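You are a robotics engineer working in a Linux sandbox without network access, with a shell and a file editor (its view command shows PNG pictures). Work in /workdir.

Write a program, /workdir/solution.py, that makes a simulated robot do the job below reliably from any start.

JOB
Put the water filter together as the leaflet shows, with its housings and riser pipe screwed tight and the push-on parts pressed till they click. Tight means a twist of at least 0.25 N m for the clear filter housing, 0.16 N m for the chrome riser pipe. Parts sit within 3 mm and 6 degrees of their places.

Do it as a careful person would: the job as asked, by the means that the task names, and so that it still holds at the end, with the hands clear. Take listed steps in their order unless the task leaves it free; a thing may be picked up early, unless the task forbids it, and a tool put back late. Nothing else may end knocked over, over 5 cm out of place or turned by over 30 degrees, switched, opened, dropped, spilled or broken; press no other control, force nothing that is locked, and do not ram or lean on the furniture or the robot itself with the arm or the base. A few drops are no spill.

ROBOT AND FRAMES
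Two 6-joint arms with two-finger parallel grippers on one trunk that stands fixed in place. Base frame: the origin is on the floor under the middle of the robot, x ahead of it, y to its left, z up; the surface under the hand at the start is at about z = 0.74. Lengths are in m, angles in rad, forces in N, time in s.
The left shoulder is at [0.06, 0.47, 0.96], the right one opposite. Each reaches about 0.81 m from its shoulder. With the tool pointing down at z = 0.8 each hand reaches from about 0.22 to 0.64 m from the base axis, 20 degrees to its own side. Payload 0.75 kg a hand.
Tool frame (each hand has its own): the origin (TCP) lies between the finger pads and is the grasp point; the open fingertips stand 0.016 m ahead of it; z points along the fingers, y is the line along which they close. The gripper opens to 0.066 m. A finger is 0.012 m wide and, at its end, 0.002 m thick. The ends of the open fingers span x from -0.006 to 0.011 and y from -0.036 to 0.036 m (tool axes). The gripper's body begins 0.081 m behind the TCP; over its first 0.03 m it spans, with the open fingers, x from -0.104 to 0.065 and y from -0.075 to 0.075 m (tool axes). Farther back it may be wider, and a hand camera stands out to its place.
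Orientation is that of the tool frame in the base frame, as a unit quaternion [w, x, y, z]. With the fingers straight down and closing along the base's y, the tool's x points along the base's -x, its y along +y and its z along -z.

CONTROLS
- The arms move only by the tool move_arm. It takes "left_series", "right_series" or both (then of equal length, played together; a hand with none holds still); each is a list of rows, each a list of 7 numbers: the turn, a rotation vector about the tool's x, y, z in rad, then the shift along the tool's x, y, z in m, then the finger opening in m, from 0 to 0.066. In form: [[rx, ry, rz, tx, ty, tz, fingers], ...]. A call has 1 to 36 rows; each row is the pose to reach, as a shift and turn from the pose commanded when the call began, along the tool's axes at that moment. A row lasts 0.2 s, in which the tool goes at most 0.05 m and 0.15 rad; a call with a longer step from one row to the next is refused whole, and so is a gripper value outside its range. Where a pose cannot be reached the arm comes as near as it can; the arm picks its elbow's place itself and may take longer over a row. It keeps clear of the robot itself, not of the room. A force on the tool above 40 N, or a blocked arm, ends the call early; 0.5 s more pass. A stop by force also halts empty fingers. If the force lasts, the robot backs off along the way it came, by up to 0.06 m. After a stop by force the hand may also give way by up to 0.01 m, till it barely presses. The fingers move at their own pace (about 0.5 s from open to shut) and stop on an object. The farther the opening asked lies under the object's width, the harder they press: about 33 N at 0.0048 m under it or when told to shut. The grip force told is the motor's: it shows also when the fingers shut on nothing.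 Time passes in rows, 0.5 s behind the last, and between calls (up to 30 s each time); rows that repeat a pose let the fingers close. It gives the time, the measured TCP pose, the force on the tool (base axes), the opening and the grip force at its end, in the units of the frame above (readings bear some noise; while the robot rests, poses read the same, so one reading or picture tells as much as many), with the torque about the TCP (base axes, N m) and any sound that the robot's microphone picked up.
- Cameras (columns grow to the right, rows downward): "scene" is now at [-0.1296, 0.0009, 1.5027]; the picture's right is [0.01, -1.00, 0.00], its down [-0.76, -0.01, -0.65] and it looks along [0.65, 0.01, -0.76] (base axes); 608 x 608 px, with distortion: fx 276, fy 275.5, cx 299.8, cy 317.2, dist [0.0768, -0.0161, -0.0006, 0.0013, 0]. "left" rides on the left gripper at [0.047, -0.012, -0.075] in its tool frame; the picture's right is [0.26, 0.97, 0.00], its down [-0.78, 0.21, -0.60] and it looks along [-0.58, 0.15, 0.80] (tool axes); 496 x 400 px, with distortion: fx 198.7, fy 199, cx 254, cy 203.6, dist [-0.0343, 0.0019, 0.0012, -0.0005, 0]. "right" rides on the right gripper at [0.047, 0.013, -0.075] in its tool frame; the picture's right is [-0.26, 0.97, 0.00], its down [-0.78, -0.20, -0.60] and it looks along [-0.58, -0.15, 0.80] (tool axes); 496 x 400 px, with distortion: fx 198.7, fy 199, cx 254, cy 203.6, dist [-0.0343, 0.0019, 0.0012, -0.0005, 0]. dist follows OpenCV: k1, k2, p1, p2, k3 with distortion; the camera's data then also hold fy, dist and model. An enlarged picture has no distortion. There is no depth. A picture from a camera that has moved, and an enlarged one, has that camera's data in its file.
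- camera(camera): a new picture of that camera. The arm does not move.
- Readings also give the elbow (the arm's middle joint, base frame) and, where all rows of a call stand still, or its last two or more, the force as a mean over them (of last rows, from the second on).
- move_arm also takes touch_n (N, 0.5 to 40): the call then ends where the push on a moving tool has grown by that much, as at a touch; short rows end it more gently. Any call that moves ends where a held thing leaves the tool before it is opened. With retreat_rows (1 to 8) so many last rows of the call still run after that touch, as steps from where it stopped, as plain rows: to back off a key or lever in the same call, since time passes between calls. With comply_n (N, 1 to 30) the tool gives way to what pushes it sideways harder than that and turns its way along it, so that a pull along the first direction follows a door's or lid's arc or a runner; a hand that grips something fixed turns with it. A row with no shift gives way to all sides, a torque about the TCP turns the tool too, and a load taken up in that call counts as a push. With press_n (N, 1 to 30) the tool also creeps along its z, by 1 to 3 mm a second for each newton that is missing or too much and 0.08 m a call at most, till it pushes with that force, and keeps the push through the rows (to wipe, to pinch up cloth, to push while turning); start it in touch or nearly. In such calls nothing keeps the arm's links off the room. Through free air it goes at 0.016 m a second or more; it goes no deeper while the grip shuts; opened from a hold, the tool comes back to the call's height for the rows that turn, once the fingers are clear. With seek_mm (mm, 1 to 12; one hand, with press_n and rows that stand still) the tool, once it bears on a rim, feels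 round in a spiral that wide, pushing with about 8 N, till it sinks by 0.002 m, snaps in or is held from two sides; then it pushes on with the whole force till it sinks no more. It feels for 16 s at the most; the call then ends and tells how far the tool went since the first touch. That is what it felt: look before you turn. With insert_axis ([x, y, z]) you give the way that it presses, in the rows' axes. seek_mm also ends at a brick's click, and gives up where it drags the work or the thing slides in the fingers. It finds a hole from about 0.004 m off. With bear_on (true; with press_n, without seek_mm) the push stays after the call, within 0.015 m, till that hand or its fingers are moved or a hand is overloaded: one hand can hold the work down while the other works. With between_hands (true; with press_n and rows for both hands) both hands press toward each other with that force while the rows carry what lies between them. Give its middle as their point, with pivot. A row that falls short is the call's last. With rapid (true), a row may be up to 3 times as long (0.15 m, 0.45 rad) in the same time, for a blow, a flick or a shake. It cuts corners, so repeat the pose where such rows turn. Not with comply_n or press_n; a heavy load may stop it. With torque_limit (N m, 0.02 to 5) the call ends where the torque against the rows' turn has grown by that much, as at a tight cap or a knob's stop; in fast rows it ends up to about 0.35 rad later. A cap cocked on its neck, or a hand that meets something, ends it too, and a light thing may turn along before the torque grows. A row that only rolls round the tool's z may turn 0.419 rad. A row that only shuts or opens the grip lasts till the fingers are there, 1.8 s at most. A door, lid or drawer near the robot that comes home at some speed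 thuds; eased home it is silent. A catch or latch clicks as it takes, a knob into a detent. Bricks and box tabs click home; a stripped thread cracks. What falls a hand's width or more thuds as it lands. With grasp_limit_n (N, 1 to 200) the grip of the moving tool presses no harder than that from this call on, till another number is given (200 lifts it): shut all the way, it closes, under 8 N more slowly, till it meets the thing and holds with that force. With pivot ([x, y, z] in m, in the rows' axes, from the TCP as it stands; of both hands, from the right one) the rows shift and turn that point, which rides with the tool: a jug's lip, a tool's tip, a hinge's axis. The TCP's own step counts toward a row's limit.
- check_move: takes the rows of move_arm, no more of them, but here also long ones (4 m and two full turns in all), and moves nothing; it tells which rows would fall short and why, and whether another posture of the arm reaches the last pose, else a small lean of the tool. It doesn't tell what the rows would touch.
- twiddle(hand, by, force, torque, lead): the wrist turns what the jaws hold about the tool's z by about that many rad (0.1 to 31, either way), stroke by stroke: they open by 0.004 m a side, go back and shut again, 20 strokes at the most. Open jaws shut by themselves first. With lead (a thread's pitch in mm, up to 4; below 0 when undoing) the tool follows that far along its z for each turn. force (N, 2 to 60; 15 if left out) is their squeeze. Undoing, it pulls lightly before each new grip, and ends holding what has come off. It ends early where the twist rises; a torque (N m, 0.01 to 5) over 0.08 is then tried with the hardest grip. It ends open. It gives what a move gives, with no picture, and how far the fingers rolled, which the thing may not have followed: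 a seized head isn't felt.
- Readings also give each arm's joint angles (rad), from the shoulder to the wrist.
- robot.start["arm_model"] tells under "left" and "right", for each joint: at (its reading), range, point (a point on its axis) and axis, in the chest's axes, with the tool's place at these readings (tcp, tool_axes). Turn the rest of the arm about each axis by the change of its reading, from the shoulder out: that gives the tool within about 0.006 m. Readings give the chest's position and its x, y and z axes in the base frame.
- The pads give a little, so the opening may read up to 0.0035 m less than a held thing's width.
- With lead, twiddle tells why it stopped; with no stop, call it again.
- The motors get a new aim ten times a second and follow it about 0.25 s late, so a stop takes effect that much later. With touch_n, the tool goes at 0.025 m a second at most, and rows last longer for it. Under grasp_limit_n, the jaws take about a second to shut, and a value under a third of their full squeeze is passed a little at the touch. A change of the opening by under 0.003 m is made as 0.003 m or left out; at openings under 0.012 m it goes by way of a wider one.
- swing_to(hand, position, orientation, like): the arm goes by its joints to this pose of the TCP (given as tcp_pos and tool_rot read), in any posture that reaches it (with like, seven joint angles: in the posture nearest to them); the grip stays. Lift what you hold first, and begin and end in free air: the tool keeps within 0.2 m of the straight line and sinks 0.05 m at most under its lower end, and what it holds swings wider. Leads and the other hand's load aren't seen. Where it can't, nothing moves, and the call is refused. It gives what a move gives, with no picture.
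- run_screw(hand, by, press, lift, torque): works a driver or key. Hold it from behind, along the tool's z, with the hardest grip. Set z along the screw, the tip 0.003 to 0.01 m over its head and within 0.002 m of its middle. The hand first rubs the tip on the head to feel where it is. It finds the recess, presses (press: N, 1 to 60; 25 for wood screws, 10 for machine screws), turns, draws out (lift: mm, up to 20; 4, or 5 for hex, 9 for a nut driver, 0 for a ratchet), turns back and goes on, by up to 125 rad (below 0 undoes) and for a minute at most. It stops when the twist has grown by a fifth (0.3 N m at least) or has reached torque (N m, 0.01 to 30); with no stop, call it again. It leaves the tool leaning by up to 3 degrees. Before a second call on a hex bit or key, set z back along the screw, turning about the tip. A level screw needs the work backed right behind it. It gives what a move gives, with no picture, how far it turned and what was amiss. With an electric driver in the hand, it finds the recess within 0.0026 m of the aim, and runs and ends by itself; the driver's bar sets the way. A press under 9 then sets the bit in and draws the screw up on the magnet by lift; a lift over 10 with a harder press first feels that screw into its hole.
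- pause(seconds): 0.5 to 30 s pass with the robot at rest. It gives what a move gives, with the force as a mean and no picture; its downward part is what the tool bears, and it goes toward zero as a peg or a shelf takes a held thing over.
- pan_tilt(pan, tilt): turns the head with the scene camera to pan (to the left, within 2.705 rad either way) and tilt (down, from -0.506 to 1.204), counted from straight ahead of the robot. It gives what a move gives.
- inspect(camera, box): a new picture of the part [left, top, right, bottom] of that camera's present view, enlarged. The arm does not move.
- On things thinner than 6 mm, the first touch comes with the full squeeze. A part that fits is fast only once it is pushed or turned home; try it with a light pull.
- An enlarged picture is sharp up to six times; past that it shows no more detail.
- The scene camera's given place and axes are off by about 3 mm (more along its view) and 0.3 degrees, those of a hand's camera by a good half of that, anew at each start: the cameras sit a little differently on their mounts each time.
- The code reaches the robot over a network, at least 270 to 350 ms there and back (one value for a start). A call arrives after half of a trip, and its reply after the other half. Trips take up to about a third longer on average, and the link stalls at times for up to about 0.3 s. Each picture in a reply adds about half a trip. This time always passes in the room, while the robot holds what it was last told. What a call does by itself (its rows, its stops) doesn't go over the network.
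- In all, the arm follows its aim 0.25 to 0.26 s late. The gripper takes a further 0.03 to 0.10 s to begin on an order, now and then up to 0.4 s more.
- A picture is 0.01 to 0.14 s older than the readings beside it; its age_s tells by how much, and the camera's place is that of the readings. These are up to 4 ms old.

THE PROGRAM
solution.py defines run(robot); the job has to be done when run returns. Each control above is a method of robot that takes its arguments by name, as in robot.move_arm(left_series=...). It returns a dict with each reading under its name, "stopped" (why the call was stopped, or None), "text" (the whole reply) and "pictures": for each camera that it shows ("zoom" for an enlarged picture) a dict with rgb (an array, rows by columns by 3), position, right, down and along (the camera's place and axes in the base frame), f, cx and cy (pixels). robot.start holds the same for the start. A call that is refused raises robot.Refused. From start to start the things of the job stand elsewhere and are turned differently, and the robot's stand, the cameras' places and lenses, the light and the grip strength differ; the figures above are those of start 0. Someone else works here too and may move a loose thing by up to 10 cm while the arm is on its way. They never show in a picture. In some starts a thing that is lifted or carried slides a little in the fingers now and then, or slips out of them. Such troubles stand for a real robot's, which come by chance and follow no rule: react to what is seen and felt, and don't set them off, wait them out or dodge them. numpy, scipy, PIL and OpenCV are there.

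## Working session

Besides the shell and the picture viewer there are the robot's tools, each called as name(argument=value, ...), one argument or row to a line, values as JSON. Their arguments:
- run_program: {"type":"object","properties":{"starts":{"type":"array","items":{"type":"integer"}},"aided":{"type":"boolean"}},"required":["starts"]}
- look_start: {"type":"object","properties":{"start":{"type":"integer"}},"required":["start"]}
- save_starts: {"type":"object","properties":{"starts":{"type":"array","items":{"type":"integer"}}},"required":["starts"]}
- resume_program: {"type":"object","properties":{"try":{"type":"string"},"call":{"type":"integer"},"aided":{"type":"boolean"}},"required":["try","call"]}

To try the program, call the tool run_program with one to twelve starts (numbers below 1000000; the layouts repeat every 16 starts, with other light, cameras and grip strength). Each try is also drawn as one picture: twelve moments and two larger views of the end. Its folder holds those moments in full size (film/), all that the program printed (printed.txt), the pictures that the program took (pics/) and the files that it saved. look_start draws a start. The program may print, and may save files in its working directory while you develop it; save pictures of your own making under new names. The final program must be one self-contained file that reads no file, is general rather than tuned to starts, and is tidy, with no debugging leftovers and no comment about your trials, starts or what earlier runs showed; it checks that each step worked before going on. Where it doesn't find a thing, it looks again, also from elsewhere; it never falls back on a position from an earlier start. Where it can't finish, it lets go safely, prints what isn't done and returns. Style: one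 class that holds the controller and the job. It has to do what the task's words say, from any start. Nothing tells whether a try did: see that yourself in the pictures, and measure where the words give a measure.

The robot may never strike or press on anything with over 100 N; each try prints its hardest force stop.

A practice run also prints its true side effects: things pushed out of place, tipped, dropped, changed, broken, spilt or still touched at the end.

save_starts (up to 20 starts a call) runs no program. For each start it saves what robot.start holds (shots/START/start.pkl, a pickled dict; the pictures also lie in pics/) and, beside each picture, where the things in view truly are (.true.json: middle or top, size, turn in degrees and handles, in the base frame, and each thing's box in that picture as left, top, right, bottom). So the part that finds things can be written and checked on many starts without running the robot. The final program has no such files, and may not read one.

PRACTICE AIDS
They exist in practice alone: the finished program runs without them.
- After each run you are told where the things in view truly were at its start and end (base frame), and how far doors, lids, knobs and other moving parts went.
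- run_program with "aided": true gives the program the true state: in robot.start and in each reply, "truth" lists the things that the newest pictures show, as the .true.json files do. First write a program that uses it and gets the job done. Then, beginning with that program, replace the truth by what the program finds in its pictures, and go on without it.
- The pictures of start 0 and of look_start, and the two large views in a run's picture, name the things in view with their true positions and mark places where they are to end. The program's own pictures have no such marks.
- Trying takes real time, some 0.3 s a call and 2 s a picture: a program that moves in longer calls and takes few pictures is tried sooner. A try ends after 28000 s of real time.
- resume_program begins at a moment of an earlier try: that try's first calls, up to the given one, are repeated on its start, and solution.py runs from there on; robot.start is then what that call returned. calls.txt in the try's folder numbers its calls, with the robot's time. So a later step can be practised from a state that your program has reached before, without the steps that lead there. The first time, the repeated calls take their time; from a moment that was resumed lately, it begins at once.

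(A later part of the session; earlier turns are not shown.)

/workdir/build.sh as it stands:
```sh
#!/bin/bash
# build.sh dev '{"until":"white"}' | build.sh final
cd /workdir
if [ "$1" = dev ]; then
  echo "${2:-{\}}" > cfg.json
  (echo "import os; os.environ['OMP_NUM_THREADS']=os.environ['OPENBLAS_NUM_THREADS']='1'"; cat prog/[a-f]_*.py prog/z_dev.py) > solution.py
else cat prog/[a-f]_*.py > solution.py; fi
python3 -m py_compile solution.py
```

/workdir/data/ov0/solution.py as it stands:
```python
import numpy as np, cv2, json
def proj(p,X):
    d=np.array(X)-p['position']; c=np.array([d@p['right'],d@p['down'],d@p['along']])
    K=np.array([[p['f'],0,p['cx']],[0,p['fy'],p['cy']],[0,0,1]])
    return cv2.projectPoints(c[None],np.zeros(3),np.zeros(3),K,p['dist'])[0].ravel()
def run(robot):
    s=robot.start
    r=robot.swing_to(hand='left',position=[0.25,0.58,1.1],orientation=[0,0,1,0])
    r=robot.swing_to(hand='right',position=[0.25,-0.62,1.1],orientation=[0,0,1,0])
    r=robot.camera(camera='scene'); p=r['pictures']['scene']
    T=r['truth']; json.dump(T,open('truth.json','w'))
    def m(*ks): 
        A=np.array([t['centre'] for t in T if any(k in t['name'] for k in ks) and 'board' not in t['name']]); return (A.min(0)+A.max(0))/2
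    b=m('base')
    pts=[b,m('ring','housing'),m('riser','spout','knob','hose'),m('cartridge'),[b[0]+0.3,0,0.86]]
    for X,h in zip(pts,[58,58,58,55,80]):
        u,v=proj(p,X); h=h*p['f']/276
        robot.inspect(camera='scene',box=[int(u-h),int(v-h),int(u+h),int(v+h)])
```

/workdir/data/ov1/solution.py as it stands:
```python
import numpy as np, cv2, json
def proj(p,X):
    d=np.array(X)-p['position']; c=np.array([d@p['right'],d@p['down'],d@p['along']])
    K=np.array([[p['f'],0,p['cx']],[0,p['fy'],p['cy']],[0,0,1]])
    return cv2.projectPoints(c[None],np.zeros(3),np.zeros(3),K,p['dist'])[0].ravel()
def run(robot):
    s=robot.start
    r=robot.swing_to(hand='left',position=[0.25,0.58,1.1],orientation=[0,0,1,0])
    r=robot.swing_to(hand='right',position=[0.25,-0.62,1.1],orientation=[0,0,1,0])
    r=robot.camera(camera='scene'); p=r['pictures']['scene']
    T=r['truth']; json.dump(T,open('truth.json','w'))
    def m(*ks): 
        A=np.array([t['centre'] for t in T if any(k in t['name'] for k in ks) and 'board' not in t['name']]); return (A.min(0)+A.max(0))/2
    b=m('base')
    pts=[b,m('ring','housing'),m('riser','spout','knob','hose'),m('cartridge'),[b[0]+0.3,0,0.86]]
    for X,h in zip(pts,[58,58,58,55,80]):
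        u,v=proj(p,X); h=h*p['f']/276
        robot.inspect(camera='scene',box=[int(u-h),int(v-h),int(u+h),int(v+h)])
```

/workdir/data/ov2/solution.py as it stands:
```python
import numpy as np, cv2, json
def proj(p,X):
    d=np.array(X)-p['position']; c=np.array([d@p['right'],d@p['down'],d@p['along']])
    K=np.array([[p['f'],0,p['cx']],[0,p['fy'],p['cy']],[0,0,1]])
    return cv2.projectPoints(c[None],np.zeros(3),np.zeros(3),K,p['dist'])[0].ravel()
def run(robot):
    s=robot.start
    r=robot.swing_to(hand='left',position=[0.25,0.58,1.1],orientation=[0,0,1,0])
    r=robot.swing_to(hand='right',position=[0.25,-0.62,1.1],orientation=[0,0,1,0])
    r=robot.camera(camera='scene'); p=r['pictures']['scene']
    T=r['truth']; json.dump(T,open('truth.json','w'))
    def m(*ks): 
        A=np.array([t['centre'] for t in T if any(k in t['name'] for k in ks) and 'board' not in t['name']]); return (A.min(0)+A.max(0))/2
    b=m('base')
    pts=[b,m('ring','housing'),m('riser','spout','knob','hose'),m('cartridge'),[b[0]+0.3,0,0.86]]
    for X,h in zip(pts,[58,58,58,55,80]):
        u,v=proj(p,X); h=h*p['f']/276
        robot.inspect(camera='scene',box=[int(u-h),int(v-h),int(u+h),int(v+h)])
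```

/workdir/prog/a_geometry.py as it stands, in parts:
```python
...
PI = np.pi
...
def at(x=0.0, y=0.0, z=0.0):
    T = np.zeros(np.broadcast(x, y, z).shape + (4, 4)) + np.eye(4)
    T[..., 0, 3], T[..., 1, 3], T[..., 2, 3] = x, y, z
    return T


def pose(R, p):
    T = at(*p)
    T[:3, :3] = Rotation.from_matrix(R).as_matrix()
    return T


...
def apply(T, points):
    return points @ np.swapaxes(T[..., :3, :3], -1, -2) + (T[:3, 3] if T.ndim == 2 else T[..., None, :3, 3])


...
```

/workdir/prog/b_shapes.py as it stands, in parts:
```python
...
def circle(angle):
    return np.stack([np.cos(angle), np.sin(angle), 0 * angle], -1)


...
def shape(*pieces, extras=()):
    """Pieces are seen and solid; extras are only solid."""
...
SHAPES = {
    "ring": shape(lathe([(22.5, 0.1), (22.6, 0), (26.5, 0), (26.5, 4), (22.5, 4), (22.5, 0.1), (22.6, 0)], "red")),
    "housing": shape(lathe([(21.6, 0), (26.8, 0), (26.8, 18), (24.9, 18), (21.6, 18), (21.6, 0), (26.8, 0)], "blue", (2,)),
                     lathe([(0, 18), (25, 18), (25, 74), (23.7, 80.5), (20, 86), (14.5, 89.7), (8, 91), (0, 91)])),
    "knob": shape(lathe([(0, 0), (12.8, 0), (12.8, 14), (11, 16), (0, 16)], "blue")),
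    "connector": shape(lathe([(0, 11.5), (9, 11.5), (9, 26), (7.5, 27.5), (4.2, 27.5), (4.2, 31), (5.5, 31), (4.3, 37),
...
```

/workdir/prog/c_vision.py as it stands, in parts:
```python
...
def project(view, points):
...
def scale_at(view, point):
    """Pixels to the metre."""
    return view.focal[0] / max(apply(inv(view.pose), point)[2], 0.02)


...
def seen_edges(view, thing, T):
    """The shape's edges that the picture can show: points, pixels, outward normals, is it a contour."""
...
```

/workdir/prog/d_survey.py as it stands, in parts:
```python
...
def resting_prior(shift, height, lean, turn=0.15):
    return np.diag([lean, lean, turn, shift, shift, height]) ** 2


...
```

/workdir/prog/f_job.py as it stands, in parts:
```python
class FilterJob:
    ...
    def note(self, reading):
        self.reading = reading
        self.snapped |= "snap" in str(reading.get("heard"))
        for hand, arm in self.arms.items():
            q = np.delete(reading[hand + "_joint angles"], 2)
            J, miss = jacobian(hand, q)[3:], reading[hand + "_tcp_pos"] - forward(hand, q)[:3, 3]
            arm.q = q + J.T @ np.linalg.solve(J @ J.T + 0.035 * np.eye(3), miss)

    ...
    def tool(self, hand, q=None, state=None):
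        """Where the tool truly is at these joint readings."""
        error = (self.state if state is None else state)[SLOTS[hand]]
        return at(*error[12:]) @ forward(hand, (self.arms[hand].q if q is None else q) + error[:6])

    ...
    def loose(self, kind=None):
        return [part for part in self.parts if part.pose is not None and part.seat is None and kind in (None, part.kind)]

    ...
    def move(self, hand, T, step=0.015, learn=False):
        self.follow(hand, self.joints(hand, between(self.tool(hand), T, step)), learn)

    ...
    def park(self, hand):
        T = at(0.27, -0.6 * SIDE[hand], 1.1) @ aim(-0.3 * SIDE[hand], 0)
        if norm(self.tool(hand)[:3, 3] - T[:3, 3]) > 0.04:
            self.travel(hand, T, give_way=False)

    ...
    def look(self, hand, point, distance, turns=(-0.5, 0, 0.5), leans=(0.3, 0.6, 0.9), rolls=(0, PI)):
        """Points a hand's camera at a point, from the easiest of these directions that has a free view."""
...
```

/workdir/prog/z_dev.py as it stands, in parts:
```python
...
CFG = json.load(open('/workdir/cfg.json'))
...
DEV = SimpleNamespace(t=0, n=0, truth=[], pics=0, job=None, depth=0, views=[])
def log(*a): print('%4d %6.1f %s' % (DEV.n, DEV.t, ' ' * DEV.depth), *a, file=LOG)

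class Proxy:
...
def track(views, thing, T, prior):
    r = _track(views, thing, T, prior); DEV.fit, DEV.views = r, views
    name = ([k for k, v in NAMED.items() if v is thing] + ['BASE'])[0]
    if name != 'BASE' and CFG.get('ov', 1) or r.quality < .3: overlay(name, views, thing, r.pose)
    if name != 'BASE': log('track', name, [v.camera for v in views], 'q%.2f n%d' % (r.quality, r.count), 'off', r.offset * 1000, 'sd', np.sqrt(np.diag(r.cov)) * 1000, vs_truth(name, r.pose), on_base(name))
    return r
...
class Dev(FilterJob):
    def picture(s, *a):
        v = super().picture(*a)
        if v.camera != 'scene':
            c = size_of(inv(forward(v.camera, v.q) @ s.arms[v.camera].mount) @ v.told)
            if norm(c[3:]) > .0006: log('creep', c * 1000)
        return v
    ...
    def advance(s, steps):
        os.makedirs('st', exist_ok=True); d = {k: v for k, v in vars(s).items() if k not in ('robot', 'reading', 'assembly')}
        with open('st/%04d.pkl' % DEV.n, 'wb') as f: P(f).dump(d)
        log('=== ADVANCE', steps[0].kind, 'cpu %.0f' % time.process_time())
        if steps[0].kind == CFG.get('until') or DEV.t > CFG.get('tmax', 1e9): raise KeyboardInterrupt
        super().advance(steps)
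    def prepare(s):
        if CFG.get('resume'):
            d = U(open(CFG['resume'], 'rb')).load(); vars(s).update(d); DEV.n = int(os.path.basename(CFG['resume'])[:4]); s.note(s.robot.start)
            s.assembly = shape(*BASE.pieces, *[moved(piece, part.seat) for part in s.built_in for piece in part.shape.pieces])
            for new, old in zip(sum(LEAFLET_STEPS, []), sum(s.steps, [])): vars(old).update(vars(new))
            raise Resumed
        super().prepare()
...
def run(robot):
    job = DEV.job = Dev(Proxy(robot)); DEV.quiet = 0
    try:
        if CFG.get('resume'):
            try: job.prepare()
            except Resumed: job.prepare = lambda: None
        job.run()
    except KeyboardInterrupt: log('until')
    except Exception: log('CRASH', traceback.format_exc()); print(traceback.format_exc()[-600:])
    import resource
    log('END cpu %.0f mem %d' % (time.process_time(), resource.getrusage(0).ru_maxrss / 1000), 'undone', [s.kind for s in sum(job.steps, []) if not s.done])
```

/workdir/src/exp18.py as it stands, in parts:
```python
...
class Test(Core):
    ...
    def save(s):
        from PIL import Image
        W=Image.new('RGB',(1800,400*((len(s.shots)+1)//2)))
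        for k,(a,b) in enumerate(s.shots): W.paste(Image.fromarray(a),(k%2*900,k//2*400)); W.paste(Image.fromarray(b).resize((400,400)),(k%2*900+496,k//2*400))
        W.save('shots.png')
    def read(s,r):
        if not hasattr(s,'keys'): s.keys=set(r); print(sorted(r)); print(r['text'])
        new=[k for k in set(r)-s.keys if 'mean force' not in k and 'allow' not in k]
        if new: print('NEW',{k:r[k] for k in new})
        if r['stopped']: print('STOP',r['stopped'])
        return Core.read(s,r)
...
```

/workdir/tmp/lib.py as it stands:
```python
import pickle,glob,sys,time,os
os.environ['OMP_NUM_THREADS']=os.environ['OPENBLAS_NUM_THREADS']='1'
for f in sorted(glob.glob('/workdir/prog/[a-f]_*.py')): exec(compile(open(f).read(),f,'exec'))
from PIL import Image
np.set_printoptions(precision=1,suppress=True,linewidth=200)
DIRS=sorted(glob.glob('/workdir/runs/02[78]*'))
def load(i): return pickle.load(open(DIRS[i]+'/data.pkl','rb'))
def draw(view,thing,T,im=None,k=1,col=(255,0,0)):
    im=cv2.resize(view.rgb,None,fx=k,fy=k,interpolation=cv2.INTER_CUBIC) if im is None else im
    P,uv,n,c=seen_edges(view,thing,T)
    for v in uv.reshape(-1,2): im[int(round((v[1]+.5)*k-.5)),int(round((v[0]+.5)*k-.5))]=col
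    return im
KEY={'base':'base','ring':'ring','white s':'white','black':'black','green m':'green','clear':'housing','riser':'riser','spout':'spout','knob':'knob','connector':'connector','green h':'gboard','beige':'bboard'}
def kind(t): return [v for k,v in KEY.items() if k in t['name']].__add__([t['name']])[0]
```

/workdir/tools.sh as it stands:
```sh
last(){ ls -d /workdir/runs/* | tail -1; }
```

```bash
cd /workdir && . tools.sh; head -190 $(last)/log.txt | cut -c1-260; tail -3 $(last)/log.txt
```

```text
  12    9.5  large LEAF 2.31 (array([629. , 102.4]), 13)
  12    9.5  large GB 1.92 (array([366.8, 342.9]), -2)
  12    9.5  large BB 2.27 (array([ 357.5, -298.1]), 1)
  12    9.5  large BASE 2.33 (array([369.6,  26.7]), -112)
  13    9.5  sight scene True q0.61 n273 off [ 2.4 -2.6 -0.9 -1.6 -0.2  4.3]
  15   27.0  sight left True q0.65 n282 off [-10.3  -1.2  11.6   3.2  -2.6   1.4]
  17   30.3  sight left True q0.67 n295 off [-6.6  3.8 -3.3 -0.4 -2.1  0.7]
  19   34.4  sight left True q0.64 n226 off [-2.2  2.6 -3.3 -0.7 -0.5 -0.7]
  21   39.8  sight left True q0.66 n238 off [ 0.  -1.8 -0.1 -0.  -0.2 -0.1]
  23   44.1  sight left True q0.66 n275 off [ 0.2 -1.3 -0.2  0.6  0.3  0.4]
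  25   49.9  sight left True q0.66 n275 off [-1.8 -0.2  0.1  0.7 -0.5  0.5]
  26   58.2  cal left [ -3.9  -4.9   6.7   9.2  10.5 -24.8  -1.2   0.2   0.3   0.2   0.1  -0.7  -0.1  -0.5  -0. ] base [  368.4    27.8 -1954.8] d=[0. 0. 0.] tilt 0/0
  28   63.0  sight right True q0.65 n285 off [ 33.1 -10.4  -7.9   2.5   8.3   5.4]
  30   66.3  creep [-0.4 -0.9  6.5  0.8 -0.2 -0.2]
  30   66.3  sight right True q0.68 n272 off [-3.7 -3.  -9.9  3.1 -2.3 -0.8]
  32   70.6  sight right True q0.65 n313 off [ 1.   1.2  1.5 -1.3  1.   0.8]
  34   76.0  sight right True q0.66 n273 off [ 1.4 -1.9 -0.7 -0.2  0.3  0.2]
  36   80.4  sight right True q0.64 n263 off [-2.   0.7  2.   0.  -0.1 -0. ]
  38   86.0  sight right True q0.63 n272 off [-2.1 -1.9 -3.4  1.6 -1.5 -0.5]
  39   90.8  cal right [  4.2   3.1  -9.5 -13.8  42.1   3.5  -2.   -0.4  -0.4   0.4   0.8   1.4   0.2  -0.6  -1.3] base [  367.8    28.  -1956.8] d=[0. 0. 0.] tilt 0/0
  39   90.8  survey
  47   90.8   large LEAF 2.59 (array([630.9, 104.5]), 13)
  47   90.8   large GB 1.91 (array([362.9, 342.3]), -2)
  47   90.8   large BB 2.18 (array([ 351.3, -295.2]), 0)
  48   90.8   sight scene True q0.61 n273 off [ 2.2  0.2  2.   0.   0.  -0.2]
  50  102.5   locate ring ['scene', 'left'] 2.44 d=[ 2.7  1.2 -1.5] tilt 1/0
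  51  102.5   locate ring ['scene', 'left'] 2.46 d=[ 1.8  1.2 -1.5] tilt 1/0
  52  102.5   locate ring ['scene', 'left'] 2.29 d=[1.3 0.8 0.2] tilt 1/0
  53  102.5   locate housing ['scene', 'left'] 1.81 d=[ 1.5 -1.1  2.3] tilt 0/0
  54  102.5   locate housing ['scene', 'left'] 1.84 d=[ 1.2 -1.1  1.6] tilt 1/0
  56  108.4   locate housing ['scene', 'left'] 1.92 d=[ 0.2 -0.6  2.4] tilt 0/0
  57  108.4   locate knob ['scene', 'right'] 2.24 d=[-0.9 -0.9 -0.5] tilt 0/0
  58  108.4   locate connector ['scene', 'right'] 1.87 d=[ 0.9 -1.9  3.4] tilt 88/90
  60  115.0   locate green ['scene', 'right'] 2.30 d=[-0.2 -1.1  0.2] tilt 0/0
  62  119.2   creep [ 2.9  2.2  1.8  0.6 -0.5 -0.1]
  62  119.2   locate black ['scene', 'right'] 0.99 d=[-347.8 -435.9  -27.3] tilt 93/0
  63  119.2   creep [ 2.7  2.6  2.   0.7 -0.5  0. ]
  63  119.2   locate black ['scene', 'right'] 1.25 d=[-319.7 -447.4  -26.1] tilt 92/0
  65  124.2   locate white ['scene', 'right'] 2.11 d=[-1.5 -0.4  0.9] tilt 0/0
  67  127.2   creep [ 3.   1.1 -0.3  0.4 -0.7 -0.3]
  67  127.2   locate riser ['scene', 'right'] 1.79 d=[-0.2  0.5  0.2] tilt 96/96
  68  127.2   creep [ 5.7  2.1  0.8  0.7 -0.8 -0.7]
  68  127.2   locate spout ['scene', 'right'] 1.27 d=[-6.6  0.1  1.4] tilt 90/90
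  69  127.2   creep [ 8.2  1.3  1.1  0.5 -1.1 -1.1]
  69  127.2   locate spout ['scene', 'right'] 1.35 d=[-5.8 -1.1  1.9] tilt 89/90
  69  127.2  === ADVANCE ring cpu 28
  69  127.2  PLAN ring 0.078 left 0.6 lean0.2d az0.0 z15 spin 0.52  0.6s
  69  127.2  take 
  72  135.8   track ring ['left', 'scene'] q0.57 n105 off [-22.9  14.    1.6  -0.6   0.3  -1.9] sd [10.4  8.6 99.9  0.3  0.3  0.5] d=[ 0.7  1.1 -1.7] tilt 1/0 
  76  142.5   grip 0.0041 32.8
  77  144.3  insert left ring 0.5235987755982987
  83  156.1   unsettled [-1.4 -0.4  4.6  1.7 -0.6  1.8] tol 0.7
  86  156.1   sight scene True q0.54 n191 off [ 0.5 -0.7  0.5  0.  -0.1  0. ]
  86  156.1   sight left True q0.61 n97 off [-1.8 -2.1 -2.4 -0.2  0.1  0. ]
  86  156.1   sight right True q0.58 n95 off [1.  0.9 0.2 0.4 0.3 1.1]
  86  156.1   track ring ['scene', 'left', 'right'] q0.69 n94 off [-21.8  -8.5  -0.8   0.9   1.2   1.4] sd [ 6.5  8.9 25.8  0.1  0.1  0.2] d=[0.  0.2 0. ] tilt 1/1 [76. -1. 65.] t1 y116
  96  167.1   sight scene True q0.54 n167 off [ 0.  -0.2  0.2 -0.1 -0.1  0.3]
  96  167.1   sight left True q0.63 n88 off [-2.  -1.6 -1.5 -0.3  0.1 -0.2]
  96  167.1   sight right True q0.57 n89 off [ 0.2  1.   0.1  0.1 -0.   0.1]
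  96  167.1   track ring ['scene', 'left', 'right'] q0.65 n93 off [ 0.6 -0.4 -0.1 -0.3  0.  -0.1] sd [ 6.9  8.4 13.8  0.1  0.1  0.2] d=[-0.2  0.4  0.4] tilt 0/1 [79.  0. 53.] t1 y116
 100  174.5   unsettled [-1.1  4.3  0.4  1.5  0.9  1.5] tol 0.5
 100  174.5   lower left ring 
 104  180.0  secure ring
 104  180.0   check ring 0.03
 106  180.0    creep [-2.7  0.8 -0.7 -0.4  0.7 -0.5]
 107  180.0    sight scene True q0.59 n230 off [-0.1 -0.5 -0.6 -0.1 -0.  -0. ]
 107  180.0    sight left True q0.65 n141 off [-2.4 -2.5 -0.2  0.1 -0.1 -0. ]
 107  180.0    sight right True q0.62 n201 off [-0.5  0.9 -0.7 -0.3 -0.2 -0.1]
 107  180.0    track ring ['scene', 'left', 'right'] q0.61 n106 off [ 4.2 16.8  0.4  0.1 -0.3  0.4] sd [ 10.8   8.7 149.7   0.1   0.1   0.2] d=[-0.3 -0.6  0.4] tilt 0/0 [78.  0. 32.] t0 y117
 107  180.0  === ADVANCE ring cpu 33
 107  180.0  PLAN ring 0.0 left 1.3 lean0.2d az0.0 z15 spin 0.00  0.3s
 107  180.0  take 
 109  187.0   creep [ 0.2  0.5 -0.2 -0.  -0.6  0.8]
 110  187.0   track ring ['left', 'scene'] q0.57 n105 off [-13.3   4.    1.1  -1.3  -0.3  -0.9] sd [ 9.7  8.4 99.9  0.3  0.3  0.5] d=[ 0.5  0.8 -2.5] tilt 1/0 [78.  0. 32.] t0 y117
 114  193.8   grip 0.0041 33.3
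 115  195.6  insert left ring 0.0
 124  212.6   creep [-3.2  4.1 -0.5  0.3  0.9 -0.2]
 124  212.6   sight scene True q0.55 n237 off [ 1.9 -1.1  1.2  0.   0.  -0.1]
 124  212.6   sight left True q0.59 n66 off [ 0.5  1.1 -1.4 -0.3  0.  -0.2]
 124  212.6   track ring ['scene', 'left'] q0.64 n63 off [-7.5  4.1 -0.7  2.1  0.2  2.9] sd [19.1 16.6 25.8  0.2  0.2  0.3] d=[ 0.4 -0.3  0.5] tilt 0/1 [-2.  1. 69.] t1 y83 [78.  0. 32.] t0 y117
 130  219.1   sight scene True q0.53 n221 off [ 1.7 -1.1  1.   0.  -0.   0. ]
 130  219.1   sight left True q0.60 n58 off [-0.7  0.2 -1.8 -0.2  0.2  0. ]
 130  219.1   track ring ['scene', 'left'] q0.63 n63 off [ 8.  -2.3 -0.4 -0.3  0.7 -0.5] sd [16.5 11.8 13.8  0.2  0.2  0.3] d=[0.5 0.5 0.8] tilt 0/1 [ 0. -1. 52.] t1 y83 [78.  0. 32.] t0 y117
 134  225.7   lower left ring 
 138  231.7  secure ring
 138  231.7   check ring 0.03
 140  231.7    creep [-2.1  2.5 -0.5 -0.2  0.9 -0.4]
 140  231.7    sight scene True q0.58 n273 off [ 1.1 -0.3  0.9  0.1 -0.  -0.1]
 140  231.7    sight left True q0.67 n118 off [-0.7 -0.2 -1.9  0.3 -0.2  0.1]
 140  231.7    track ring ['scene', 'left'] q0.63 n72 off [11.5 12.  -0.2 -0.2 -0.1  0.3] sd [ 16.6  11.9 149.8   0.2   0.2   0.3] d=[-0.2 -0.1  0.3] tilt 0/0 [ 0.  0. 32.] t0 y84 [78.  0. 32.] t0 y117
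 140  231.7  === ADVANCE ring cpu 36
 140  231.7  PLAN ring -0.078 left 1.7 lean0.2u az1.8 z16 spin 4.45  0.1s
 140  231.7  take 
 142  237.2   creep [-2.1  0.2 -1.1 -0.3  0.4  0.6]
 143  237.2   track ring ['left', 'scene'] q0.58 n86 off [-2.6  7.9  0.2 -1.7 -0.7  0. ] sd [16.7 13.9 99.8  0.3  0.3  0.5] d=[ 1.1  0.3 -1.5] tilt 1/0 [ 0.  0. 32.] t0 y84 [78.  0. 32.] t0 y117
 147  243.9   grip 0.0041 33.1
 148  245.7  insert left ring 4.4505895925855405
 153  258.2   creep [ 1.4 -0.  -0.4 -0.   0.7 -0.1]
 154  258.2   sight scene True q0.54 n225 off [ 0.8 -0.1  0.8  0.1  0.  -0.2]
 154  258.2   sight left True q0.64 n95 off [-0.8  1.4 -1.1 -0.4  0.5  0. ]
 154  258.2   sight right True q0.59 n115 off [ 0.1  0.   1.  -0.3  0.4  0.6]
 154  258.2   track ring ['scene', 'left', 'right'] q0.65 n110 off [44.3 43.5  2.5  1.1  0.3  1.3] sd [ 6.7  8.8 25.7  0.1  0.1  0.2] d=[0.4 0.1 0.5] tilt 3/5 [-78.   1.  67.] t5 y-20 [ 0.  0. 32.] t0 y84 [78.  0. 32.] t0 y117
 159  266.6   unsettled [-4.9 -1.9 -3.4 -0.5  1.2  1.5] tol 0.7
 161  266.6   creep [0.2 2.3 0.3 0.8 0.7 1. ]
 162  266.6   sight scene True q0.52 n203 off [ 0.3 -0.1  0.1  0.1 -0.1 -0.2]
 162  266.6   sight left True q0.63 n78 off [-0.4  0.7 -0.9 -0.   0.3 -0.3]
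 162  266.6   sight right True q0.60 n108 off [-0.3 -0.4  0.1 -0.1 -0.2  0.3]
 162  266.6   track ring ['scene', 'left', 'right'] q0.63 n106 off [-2.3  6.2 -1.1 -0.9  0.5 -0.8] sd [ 7.2  7.8 13.8  0.1  0.1  0.2] d=[ 0.3 -0.8 -0.3] tilt 0/1 [-79.  -3.  51.] t1 y-20 [ 0.  0. 32.] t0 y84 [78.  0. 32.] t0 y117
 166  273.7   unsettled [-6.6 -8.3 -0.7 -1.3  1.2  0.7] tol 0.7
 168  273.7   creep [ 1.7  0.5 -0.7 -0.2  0.6  0.4]
 169  273.7   sight scene True q0.52 n205 off [ 0.6 -0.2  0.4  0.2 -0.1 -0.2]
 169  273.7   sight left True q0.63 n81 off [-0.   2.  -0.6  0.1  0.2 -0. ]
 169  273.7   sight right True q0.61 n110 off [-0.8 -0.4 -0.2 -0.  -0.2  0.3]
 169  273.7   track ring ['scene', 'left', 'right'] q0.64 n107 off [-4.7  1.2  0.4  1.  -0.4 -0.1] sd [ 6.9  7.7 13.8  0.1  0.1  0.2] d=[0.6 0.4 0.1] tilt 0/1 [-79.  -0.  52.] t1 y-20 [ 0.  0. 32.] t0 y84 [78.  0. 32.] t0 y117
 173  278.4   creep [ 2.3  0.8 -1.6 -0.1  0.6 -0.3]
 174  278.4   sight scene True q0.52 n202 off [ 0.6 -0.1  0.3  0.1 -0.  -0.2]
 174  278.4   sight left True q0.64 n84 off [-0.2  1.7 -0.7 -0.  -0.2  0.2]
 174  278.4   sight right True q0.60 n112 off [-0.6 -0.3 -0.1  0.  -0.2  0.2]
 174  278.4   track ring ['scene', 'left', 'right'] q0.66 n106 off [-3.1  0.   0.1 -0.2 -0.3  0.4] sd [ 6.7  7.6 13.8  0.1  0.1  0.2] d=[0.  0.  0.1] tilt 0/1 [-78.  -0.  53.] t1 y-20 [ 0.  0. 32.] t0 y84 [78.  0. 32.] t0 y117
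 174  278.4   lower left ring 
 178  286.7  secure ring
 178  286.7   check ring 0.03
 180  286.7    creep [ 1.6  1.3 -1.6 -0.   0.7 -0.4]
 181  286.7    sight scene True q0.55 n245 off [ 0.8 -0.2  1.   0.2  0.  -0.2]
 181  286.7    sight left True q0.65 n128 off [ 0.   1.4  0.  -0.2 -0.   0.1]
 181  286.7    sight right True q0.63 n174 off [-1.6 -0.4  0.3  0.1 -0.3  0.4]
 181  286.7    track ring ['scene', 'left', 'right'] q0.59 n99 off [-16.3  15.1   0.1   0.9   0.4  -0. ] sd [ 10.8   9.7 149.6   0.1   0.2   0.3] d=[ 0.2 -0.3 -0. ] tilt 1/0 [-79.   0.  32.] t0 y-20 [ 0.  0. 32.] t0 y84 [78.  0. 32.] t0 y117
 181  286.7  === ADVANCE white cpu 41
 181  286.7  PLAN white -0.078 right 0.2 lean0.6d az0.0 z70 spin 2.62  0.5s
 181  286.7  take 
 184  293.7   track white ['right', 'scene'] q0.38 n94 off [ 6.7  9.1 -0.2 -1.1  0.7  0.2] sd [  3.3   7.9 100.    0.6   0.3   0.6] d=[-2.3 -0.   1.1] tilt 0/0 
 187  299.3   grip 0.0278 32.5
 188  301.1  insert right white 2.617993877991495
 193  308.8   creep [ 1.3  1.1 -0.   0.2  0.7  0. ]
 194  308.8   sight scene True q0.52 n186 off [ 0.7 -1.   0.2  0.1  0.  -0. ]
 194  308.8   sight left True q0.58 n106 off [-0.6 -0.7  0.9 -0.3  0.3  0.3]
 194  308.8   sight right True q0.61 n86 off [-2.4 -1.8  1.8 -0.1 -0.4  0.6]
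 194  308.8   track white ['scene', 'left', 'right'] q0.50 n113 off [ -6.8 -11.2  -0.1   2.7   1.2  -1. ] sd [ 2.9  2.6 26.   0.1  0.1  0.2] d=[ 0.1 -0.6 -0.6] tilt 0/1 [-81.   2. 108.] t1 y-113
 202  317.4   sight scene True q0.53 n172 off [ 0.6 -0.9 -0.6 -0.1  0.   0.3]
 202  317.4   sight left True q0.58 n80 off [-1.   0.7  2.1  0.1  0.1  0.6]
 202  317.4   sight right True q0.59 n81 off [-1.7 -1.9  1.2 -0.   0.   0.5]
 202  317.4   track white ['scene', 'left', 'right'] q0.52 n113 off [-1.5 -0.7  0.  -0.2 -0.2  0. ] sd [ 2.5  2.6 14.   0.1  0.1  0.2] d=[ 0.2 -0.4  0.2] tilt 0/0 [-79.  -0.  94.] t0 y-113
 206  324.6   unsettled [ 3.4 -2.8 -0.5 -1.5 -0.6 -0.7] tol 0.5
 206  324.6   lower right white 
 208  329.1    press 3 dz [0.6 0.3 0.2] F [0.9 2.5 8.1] op 0.0278
 212  334.6  secure white
 212  334.6   check white 0.03
 215  334.6    sight scene True q0.52 n173 off [ 0.  -0.8  0.2 -0.1  0.   0.1]
 215  334.6    sight left True q0.61 n151 off [ 1.6 -2.3  0.3  0.1  0.2 -0.4]
 215  334.6    sight right True q0.57 n102 off [-3.1 -3.  -0.1 -0.1  0.3  0.5]
 215  334.6    track white ['scene', 'left', 'right'] q0.46 n131 off [-3.7  6.2 -0.1 -0.6 -0.3 -0.4] sd [  3.7   3.3 149.9   0.2   0.2   0.2] d=[-0.4  0.  -0.4] tilt 0/0 [-78.  -0.  70.] t0 y-113
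 215  334.6  === ADVANCE black cpu 45
 215  334.6  PLAN black 0.0 right 0.6 lean1.0d az0.0 z69 spin 1.83  0.3s
 215  334.6  take 
 218  344.0   track black ['right', 'scene'] q0.05 n86 off [ 1.5  5.  38.   3.6  5.5 -0.1] sd [47.2 26.3  9.3  0.6  0.4  1. ] d=[-315.6 -442.2  -26.2] tilt 87/0 
 218  344.0   MISHAP the black isn't where it was
 218  344.0  clear_up
 218  344.0  survey
 228  352.2   large LEAF 2.97 (array([631.8, 105.1]), 13)
 228  352.2   large GB 1.88 (array([362.3, 342.4]), -2)
 228  352.2   large BB 1.96 (array([ 353.3, -295.3]), 0)
 229  352.2   sight scene True q0.56 n239 off [ 0.3  0.1 -0.  -0.1  0.   0.1]
 229  352.2   track green ['scene'] q0.54 n72 off [-0.7 -3.   0.1 -0.2  0.3 -0.1] sd [ 4.1  5.4 30.   0.8  0.2  0.9] d=[ 0.1 -1.2  0.1] tilt 0/0 
 229  352.2   track housing ['scene'] q0.35 n90 off [-7.8  2.2  0.8 -1.1 -0.1  0.1] sd [ 7.   7.5 30.   0.7  0.5  0.9] d=[ 0.9 -1.5  2.4] tilt 0/0 
 229  352.2   track housing ['scene'] q0.37 n89 off [-4.3  1.7  1.1 -0.9  0.1  0. ] sd [ 6.   7.1 29.9  0.7  0.4  0.9] d=[ 1.8 -1.2  1.6] tilt 1/0 
 229  352.2   track housing ['scene'] q0.41 n89 off [-4.2  2.   0.1 -0.7  0.2  0. ] sd [ 5.8  7.6 30.   0.7  0.3  0.9] d=[-0.  -0.7  2.4] tilt 0/0 
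 229  352.2   track connector ['scene'] q0.38 n36 off [0.  0.  2.6 0.2 0.1 0. ] sd [ 9.9  9.9 17.9  0.7  0.5  0.9] d=[ 1.6 -2.1  3.4] tilt 88/90 
 229  352.2   track riser ['scene'] q0.46 n51 off [ 1.2 -0.9  4.2 -0.6 -0.9  0. ] sd [9.7 9.8 9.  0.6 0.5 0.9] d=[-0.4 -0.6  0.2] tilt 95/96 
 229  352.2   track spout ['scene'] q0.32 n49 off [ 0.4  0.4 -0.9 -0.2  0.1 -0.1] sd [ 9.4  9.  10.2  0.7  0.4  0.9] d=[-5.5 -1.3  1.8] tilt 89/90 
 229  352.2   track knob ['scene'] q0.52 n19 off [ 0.2  0.3  0.  -0.1  0.  -0.1] sd [ 9.9 10.  30.   0.7  0.6  0.9] d=[-0.6 -1.2 -0.7] tilt 0/0 
 230  352.2   creep [ 2.8  1.   1.2  0.3 -1.  -0.7]
 230  352.2   locate black ['scene', 'right'] 1.05 d=[-347.  -435.5  -26.8] tilt 91/0
 231  352.2   creep [ 2.8  1.1  1.2  0.3 -1.  -0.7]
 231  352.2   locate black ['scene', 'right'] 1.23 d=[-326.8 -444.2  -25.6] tilt 91/0
 232  352.2   creep [ 2.9  1.1  1.2  0.4 -1.  -0.8]
 232  352.2   locate black ['scene', 'right'] 1.03 d=[-345.6 -435.9  -26.3] tilt 91/0
 234  366.8   creep [-0.2  2.5  1.9  0.4 -0.7  0.4]
 234  366.8   locate spout ['scene', 'right'] 1.39 d=[-2.5 -2.6 -2.4] tilt 88/90
 235  366.8   creep [ 0.4  2.6  2.3  0.5 -0.9  0.4]
 235  366.8   locate spout ['scene', 'right'] 1.36 d=[-3.1 -2.1 -1.8] tilt 89/90
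 236  366.8   creep [ 0.9  2.7  2.8  0.5 -1.3  0.5]
 236  366.8   locate spout ['scene', 'right'] 1.40 d=[-2.6 -2.6 -2.4] tilt 88/90
 236  366.8  === ADVANCE black cpu 55
 236  366.8  PLAN black 0.0 right 0.6 lean1.0d az0.0 z69 spin 1.83  0.3s
 236  366.8  take 
 238  376.2   creep [-1.9  0.  -0.1  0.3 -0.3  0.5]
 239  376.2   track black ['right', 'scene'] q0.05 n74 off [  1.5   3.4   3.2  -1.1 -21.4   1.6] sd [47.  32.1 19.1  0.6  0.5  0.9] d=[-327.9 -465.6  -24.1] tilt 89/0 
 239  376.2   MISHAP the black isn't where it was
 239  376.2  clear_up
 239  376.2  survey
 451  655.1  finish
 451  655.1   clear_up
 452  659.2  END cpu 143 mem 221 undone ['black', 'green', 'housing', 'housing', 'housing', 'connector', 'riser', 'spout', 'knob']
```

```bash
cd /workdir && . tools.sh; ls $(last)/ov | head -60; cat > tmp/mo.py <<'E'
import sys,cv2,numpy as np,os
# mo.py out width files... : montage of images, packed in rows
W=int(sys.argv[2]); rows=[[]]
for f in sys.argv[3:]:
    im=cv2.imread(f); cv2.putText(im,'/'.join([f.split('/')[-3][-7:],os.path.basename(f)[:-4]]),(4,14),0,.45,(0,255,255),1)
    if sum(i.shape[1] for i in rows[-1])+im.shape[1]>W: rows.append([])
    rows[-1].append(im)
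out=[]
for r in rows:
    if not r: continue
    h=max(i.shape[0] for i in r); c=np.zeros((h,max(W,sum(i.shape[1] for i in r)),3),np.uint8); x=0
    for i in r: c[:i.shape[0],x:x+i.shape[1]]=i; x+=i.shape[1]
    out.append(c[:,:W])
cv2.imwrite(sys.argv[1],np.vstack(out))
E
R=$(last); python tmp/mo.py tmp/a.png 1440 $R/ov/0062* $R/ov/0063* $R/ov/0068* $R/ov/0069* $R/ov/0234* $R/ov/0058*
```

```text
0050_loc_ring.jpg
0051_loc_ring.jpg
0052_loc_ring.jpg
0053_loc_housing.jpg
0054_loc_housing.jpg
0056_loc_housing.jpg
0057_loc_knob.jpg
0058_loc_connector.jpg
0060_loc_green.jpg
0062_loc_black.jpg
0063_loc_black.jpg
0065_loc_white.jpg
0067_loc_riser.jpg
0068_loc_spout.jpg
0069_loc_spout.jpg
0072_ring.jpg
0086_ring.jpg
0096_ring.jpg
0107_ring.jpg
0110_ring.jpg
0124_ring.jpg
0130_ring.jpg
0140_ring.jpg
0143_ring.jpg
0154_ring.jpg
0162_ring.jpg
0169_ring.jpg
0174_ring.jpg
0181_ring.jpg
0184_white.jpg
0194_white.jpg
0202_white.jpg
0215_white.jpg
0218_black.jpg
0229_connector.jpg
0229_green.jpg
0229_housing.jpg
0229_knob.jpg
0229_riser.jpg
0229_spout.jpg
0230_loc_black.jpg
0231_loc_black.jpg
0232_loc_black.jpg
0234_loc_spout.jpg
0235_loc_spout.jpg
0236_loc_spout.jpg
0239_black.jpg
0249_connector.jpg
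0249_green.jpg
0249_housing.jpg
0249_knob.jpg
0249_riser.jpg
0249_spout.jpg
0250_loc_black.jpg
0251_loc_black.jpg
0252_loc_black.jpg
0254_loc_spout.jpg
0257_black.jpg
0267_connector.jpg
0267_green.jpg
```

View /workdir/tmp/a.png

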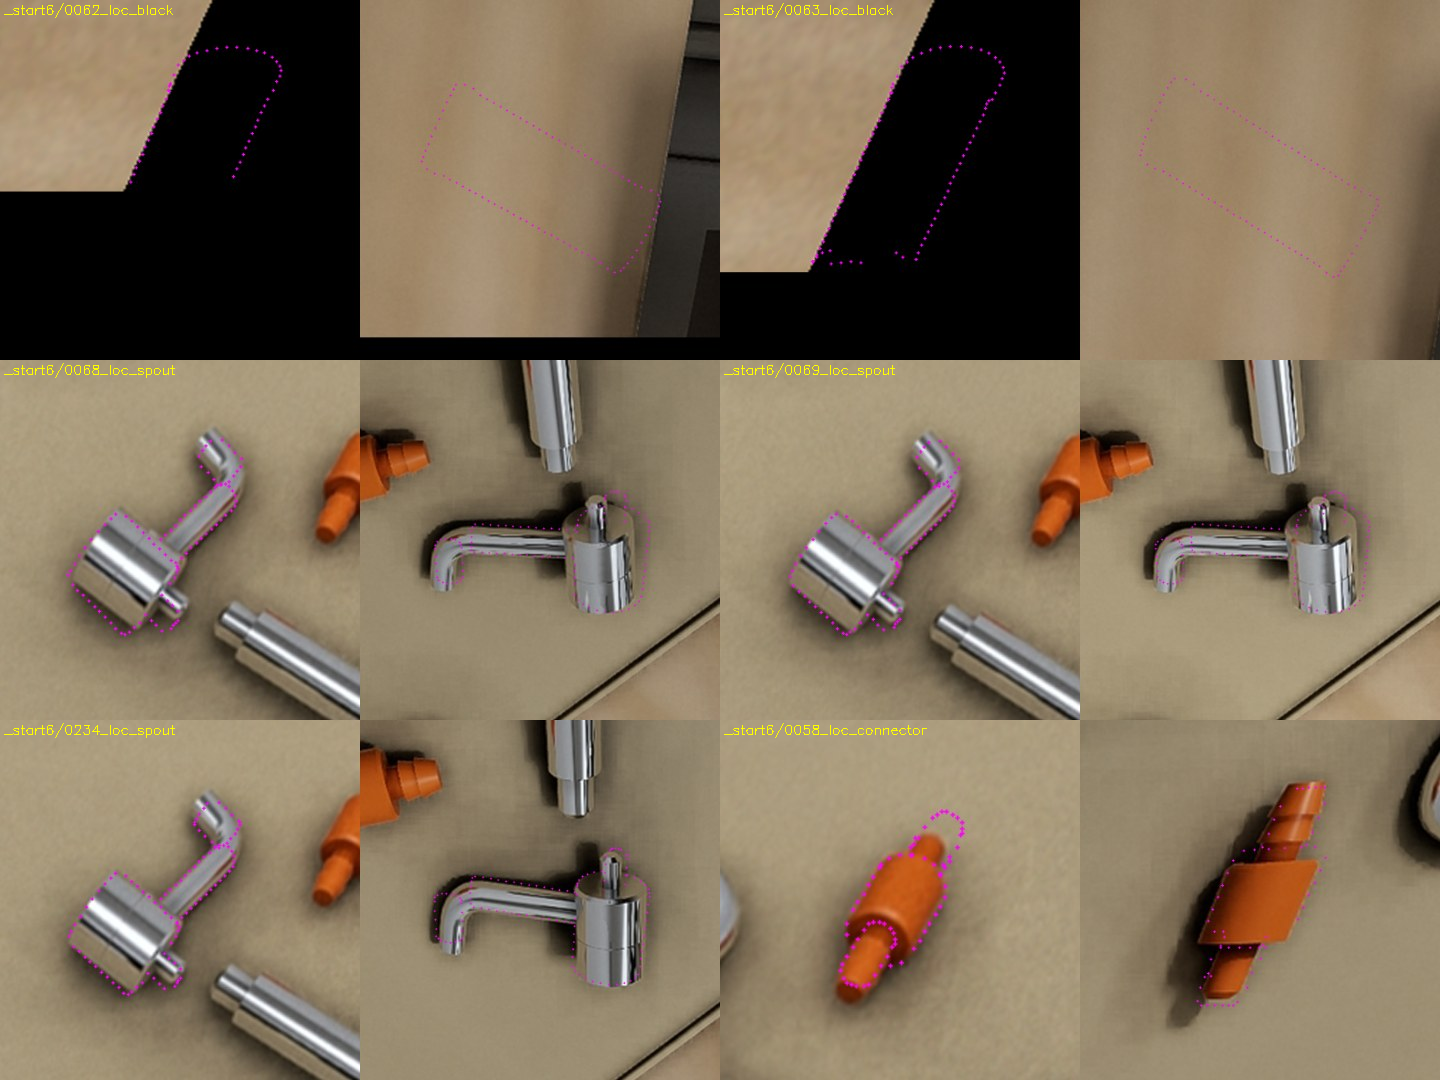

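```bash
cd /workdir && python - <<'E'
s=open('prog/z_dev.py').read()
s=s.replace('''        job.run()
''','''        if CFG.get('exp'): exec(open(CFG['exp']).read(), globals()); experiment(job)
        else: job.run()
''')
open('prog/z_dev.py','w').write(s)
E
cat > tmp/e1.py <<'E'
def experiment(s):
    out=[]
    c=np.mean([apply(p.pose,p.shape.centre) for p in s.parts if p.kind in('spout','connector','riser')],0)
    for kind in ('spout','connector','knob','riser'):
        p=s.loose(kind)[0]; c=apply(p.pose,p.shape.centre)
        for turn,lean,roll in ((0,.1,0),(1.2,.3,0),(-1.2,.3,0),(0,.5,PI),(2.2,0.1,0)):
            if s.look('right',c,.17,(turn,),(lean,),(roll,)):
                s.note(s.robot.pause(seconds=1))
                v=s.picture('right',c,.13); out.append((kind,v,p.pose))
    s.park('right')
    for kind in ('spout','connector','knob','riser'):
        p=s.loose(kind)[0]; c=apply(p.pose,p.shape.centre); out.append((kind,s.picture('scene',c,.1),p.pose))
    pickle.dump(out,open('views.pkl','wb'))
    # creep
    for n,d in enumerate([(0,0,-.02),(0,.02,0),(.02,0,0),(0,0,.003),(-.003,0,0),(0,.1,-.05)]):
        s.move('right',at(*d)@s.tool('right')); T=s.tool('right'); L=[]
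        for k in range(4):
            s.note(s.robot.pause(seconds=.5)); L.append((s.tool('right')-T)[:3,3]*1000)
        log('creep',d,*L)
E
./build.sh dev '{"resume":"/workdir/runs/030_start6/st/0069.pkl","exp":"/workdir/tmp/e1.py"}'; sed -n 66,71p runs/030_start6/calls.txt
```

```text
66 127.2 s move_arm
67 127.5 s inspect
68 128.4 s inspect
69 129.9 s inspect
70 135.8 s move_arm
71 136.1 s inspect
```

resume_program(
  try="030_start6",
  call=66,
  aided=true,
)

```text
start 6: the program crashed; ended at 127 s after 0 calls; force stops 0; side effects: none; picture: runs/031_start6/film.png
truly, at the start (base frame, m): white filter base middle [0.372, 0.029, 0.764], turned -112.0 degrees; red seal ring middle [0.299, 0.423, 0.757], turned 88.0 degrees; white sediment cartridge middle [0.485, -0.203, 0.788], turned 96.0 degrees; red seal ring middle [0.297, 0.345, 0.757], turned 88.0 degrees; black carbon cartridge middle [0.583, -0.177, 0.78], turned 4.0 degrees; red seal ring middle [0.294, 0.267, 0.757], turned 88.0 degrees; green mineral cartridge middle [0.508, -0.128, 0.78], turned -63.0 degrees; clear filter housing middle [0.429, 0.419, 0.793], turned 88.0 degrees; clear filter housing middle [0.427, 0.341, 0.793], turned 88.0 degrees; clear filter housing middle [0.424, 0.263, 0.793], turned 88.0 degrees; chrome riser pipe middle [0.328, -0.297, 0.759], turned 53.0 degrees; chrome swivel spout middle [0.383, -0.248, 0.757], turned -38.0 degrees; blue tap knob middle [0.375, -0.395, 0.756], turned 9.0 degrees; orange hose connector middle [0.399, -0.307, 0.757], turned 154.0 degrees; beige cartridge board middle [0.359, -0.293, 0.751], turned -89.0 degrees; green housing board middle [0.367, 0.343, 0.747], turned -92.0 degrees
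truly, at the end (base frame, m): white filter base middle [0.372, 0.029, 0.764], turned -112.0 degrees; red seal ring middle [0.299, 0.423, 0.757], turned 88.0 degrees; white sediment cartridge middle [0.485, -0.203, 0.788], turned 96.0 degrees; red seal ring middle [0.297, 0.345, 0.757], turned 88.0 degrees; black carbon cartridge middle [0.583, -0.177, 0.78], turned 4.0 degrees; red seal ring middle [0.294, 0.267, 0.757], turned 88.0 degrees; green mineral cartridge middle [0.508, -0.128, 0.78], turned -63.0 degrees; clear filter housing middle [0.429, 0.419, 0.793], turned 88.0 degrees; clear filter housing middle [0.427, 0.341, 0.793], turned 88.0 degrees; clear filter housing middle [0.424, 0.263, 0.793], turned 88.0 degrees; chrome riser pipe middle [0.328, -0.297, 0.759], turned 53.0 degrees; chrome swivel spout middle [0.383, -0.248, 0.757], turned -38.0 degrees; blue tap knob middle [0.375, -0.395, 0.756], turned 9.0 degrees; orange hose connector middle [0.399, -0.307, 0.757], turned 154.0 degrees; green housing board middle [0.367, 0.343, 0.747], turned -92.0 degrees; beige cartridge board middle [0.359, -0.293, 0.751], turned -89.0 degrees
Traceback (most recent call last):
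  File "solution.py", line 1849, in run
    job = DEV.job = Dev(Proxy(robot)); DEV.quiet = 0
                    ~~~^^^^^^^^^^^^^^
  File "solution.py", line 912, in __init__
    arm.mount = inv(forward(hand, arm.q)) @ self.lenses[hand].told
                                            ~~~~~~~~~~~^^^^^^
KeyError: 'left'
```

```bash
cd /workdir && python - <<'E'
s=open('prog/z_dev.py').read()
s=s.replace("if k not in ('robot', 'reading', 'assembly')}","if k not in ('robot', 'assembly', 'prepare')}")
s=s.replace("; s.note(s.robot.start)\n","; s.note(s.robot.r.pause(seconds=.5)); DEV.n += 1\n")
s=s.replace("    job = DEV.job = Dev(Proxy(robot)); DEV.quiet = 0\n","""    job = DEV.job = Dev.__new__(Dev) if CFG.get('resume') else Dev(Proxy(robot)); DEV.quiet = 0; job.robot = Proxy(robot); job.snapped = False
""")
open('prog/z_dev.py','w').write(s)
E
./build.sh dev '{"resume":"/workdir/runs/030_start6/st/0069.pkl","exp":"/workdir/tmp/e1.py"}'
```

```text
(no output)
```

resume_program(
  try="030_start6",
  call=66,
  aided=true,
)

```text
start 6: the program ran to its end; ended at 293 s after 84 calls; force stops 0; side effects: none; picture: runs/032_start6/film.png
truly, at the start (base frame, m): white filter base middle [0.372, 0.029, 0.764], turned -112.0 degrees; red seal ring middle [0.299, 0.423, 0.757], turned 88.0 degrees; white sediment cartridge middle [0.485, -0.203, 0.788], turned 96.0 degrees; red seal ring middle [0.297, 0.345, 0.757], turned 88.0 degrees; black carbon cartridge middle [0.583, -0.177, 0.78], turned 4.0 degrees; red seal ring middle [0.294, 0.267, 0.757], turned 88.0 degrees; green mineral cartridge middle [0.508, -0.128, 0.78], turned -63.0 degrees; clear filter housing middle [0.429, 0.419, 0.793], turned 88.0 degrees; clear filter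 housing middle [0.427, 0.341, 0.793], turned 88.0 degrees; clear filter housing middle [0.424, 0.263, 0.793], turned 88.0 degrees; chrome riser pipe middle [0.328, -0.297, 0.759], turned 53.0 degrees; chrome swivel spout middle [0.383, -0.248, 0.757], turned -38.0 degrees; blue tap knob middle [0.375, -0.395, 0.756], turned 9.0 degrees; orange hose connector middle [0.399, -0.307, 0.757], turned 154.0 degrees; beige cartridge board middle [0.359, -0.293, 0.751], turned -89.0 degrees; green housing board middle [0.367, 0.343, 0.747], turned -92.0 degrees
truly, at the end (base frame, m): white filter base middle [0.372, 0.029, 0.764], turned -112.0 degrees; red seal ring middle [0.299, 0.423, 0.757], turned 88.0 degrees; white sediment cartridge middle [0.485, -0.203, 0.788], turned 96.0 degrees; red seal ring middle [0.297, 0.345, 0.757], turned 88.0 degrees; black carbon cartridge middle [0.583, -0.177, 0.78], turned 4.0 degrees; red seal ring middle [0.294, 0.267, 0.757], turned 88.0 degrees; green mineral cartridge middle [0.508, -0.128, 0.78], turned -63.0 degrees; clear filter housing middle [0.429, 0.419, 0.793], turned 88.0 degrees; clear filter housing middle [0.427, 0.341, 0.793], turned 88.0 degrees; clear filter housing middle [0.424, 0.263, 0.793], turned 88.0 degrees; chrome riser pipe middle [0.328, -0.297, 0.759], turned 53.0 degrees; chrome swivel spout middle [0.383, -0.248, 0.757], turned -38.0 degrees; blue tap knob middle [0.375, -0.395, 0.756], turned 9.0 degrees; orange hose connector middle [0.399, -0.307, 0.757], turned 154.0 degrees; green housing board middle [0.367, 0.343, 0.747], turned -92.0 degrees; beige cartridge board middle [0.359, -0.293, 0.751], turned -89.0 degrees
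```

```bash
cd /workdir && . tools.sh; cat $(last)/log.txt; cat > tmp/v1.py <<'E'
exec(open('/workdir/tmp/lib.py').read())
V=pickle.load(open('runs/032_start6/views.pkl','rb'))
kind=sys.argv[1]; thing=SHAPES[kind]
vs=[v for k,v,T in V if k==kind]; T=[T for k,v,T in V if k==kind][0]
for v in vs: v.play=.0007
r=track(vs,thing,T,resting_prior(.004,.003,.05,.1)); print(r.quality,r.offset*1000,r.pose[:3]*1000)
ims=[]
for v in vs:
    c=apply(r.pose,thing.centre); half=1.15*thing.radius*scale_at(v,c); u=project(v,c); S=500; s=S/2/half
    im=cv2.warpAffine(v.rgb,np.array([[s,0,S/2-s*u[0]],[0,s,S/2-s*u[1]]]),(S,S),flags=cv2.INTER_CUBIC)
    for p in seen_edges(v,thing,r.pose)[1].reshape(-1,2): cv2.circle(im,tuple(int(round(a)) for a in (p-u)*s+S/2),1,(0,255,0),-1)
    ims.append(im)
ims+=[0*ims[0]]*(6-len(ims))
Image.fromarray(np.vstack([np.hstack(ims[:3]),np.hstack(ims[3:6])])).save(sys.argv[2])
E
python tmp/v1.py spout tmp/a.png; python tmp/v1.py connector tmp/b.png
```

```text
 128  259.5  creep (0, 0, -0.02) [-0.1  0.1 -0.4] [-0.4  0.2 -0.5] [-0.5  0.2 -0.7] [-0.6  0.2 -0.8]
 133  266.0  creep (0, 0.02, 0) [ 0.   0.6 -0.5] [-0.1  0.6 -0.6] [-0.1  0.7 -0.8] [-0.4  0.9 -0.9]
 138  272.4  creep (0.02, 0, 0) [0.8 0.1 0.2] [ 1.  -0.   0.4] [ 1.3 -0.1  0.6] [ 1.5 -0.3  0.6]
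 143  278.9  creep (0, 0, 0.003) [ 0.1 -0.1  0.2] [ 0.2 -0.1  0.4] [ 0.4 -0.2  0.6] [ 0.5 -0.3  0.8]
 148  285.4  creep (-0.003, 0, 0) [-0.7 -0.1 -0.1] [-0.9 -0.1 -0.3] [-1.  -0.  -0.4] [-1.2  0.1 -0.4]
 153  293.1  creep (0, 0.1, -0.05) [-0.4  0.1 -0. ] [-0.5  0.2 -0.1] [-0.5  0.3 -0.1] [-0.6  0.4 -0.2]
 153  293.1  END cpu 3 mem 127 undone ['ring', 'ring', 'ring', 'white', 'black', 'green', 'housing', 'housing', 'housing', 'connector', 'riser', 'spout', 'knob']
0.29790607596266533 [-19.7  53.2  29.3   1.3  -0.2  -0.3] [[ 159.7 -725.1 -669.8  369.2]
 [ -70.6  668.4 -740.4 -220.5]
 [ 984.6  165.5   55.6  761.6]]
0.3278163349578199 [ 1.8  3.5 28.2  1.8 -0.2 -1.9] [[  23.5  501.   865.1  378.9]
 [ -13.7  865.4 -500.8 -299.2]
 [-999.6   -0.1   27.2  757.9]]
```

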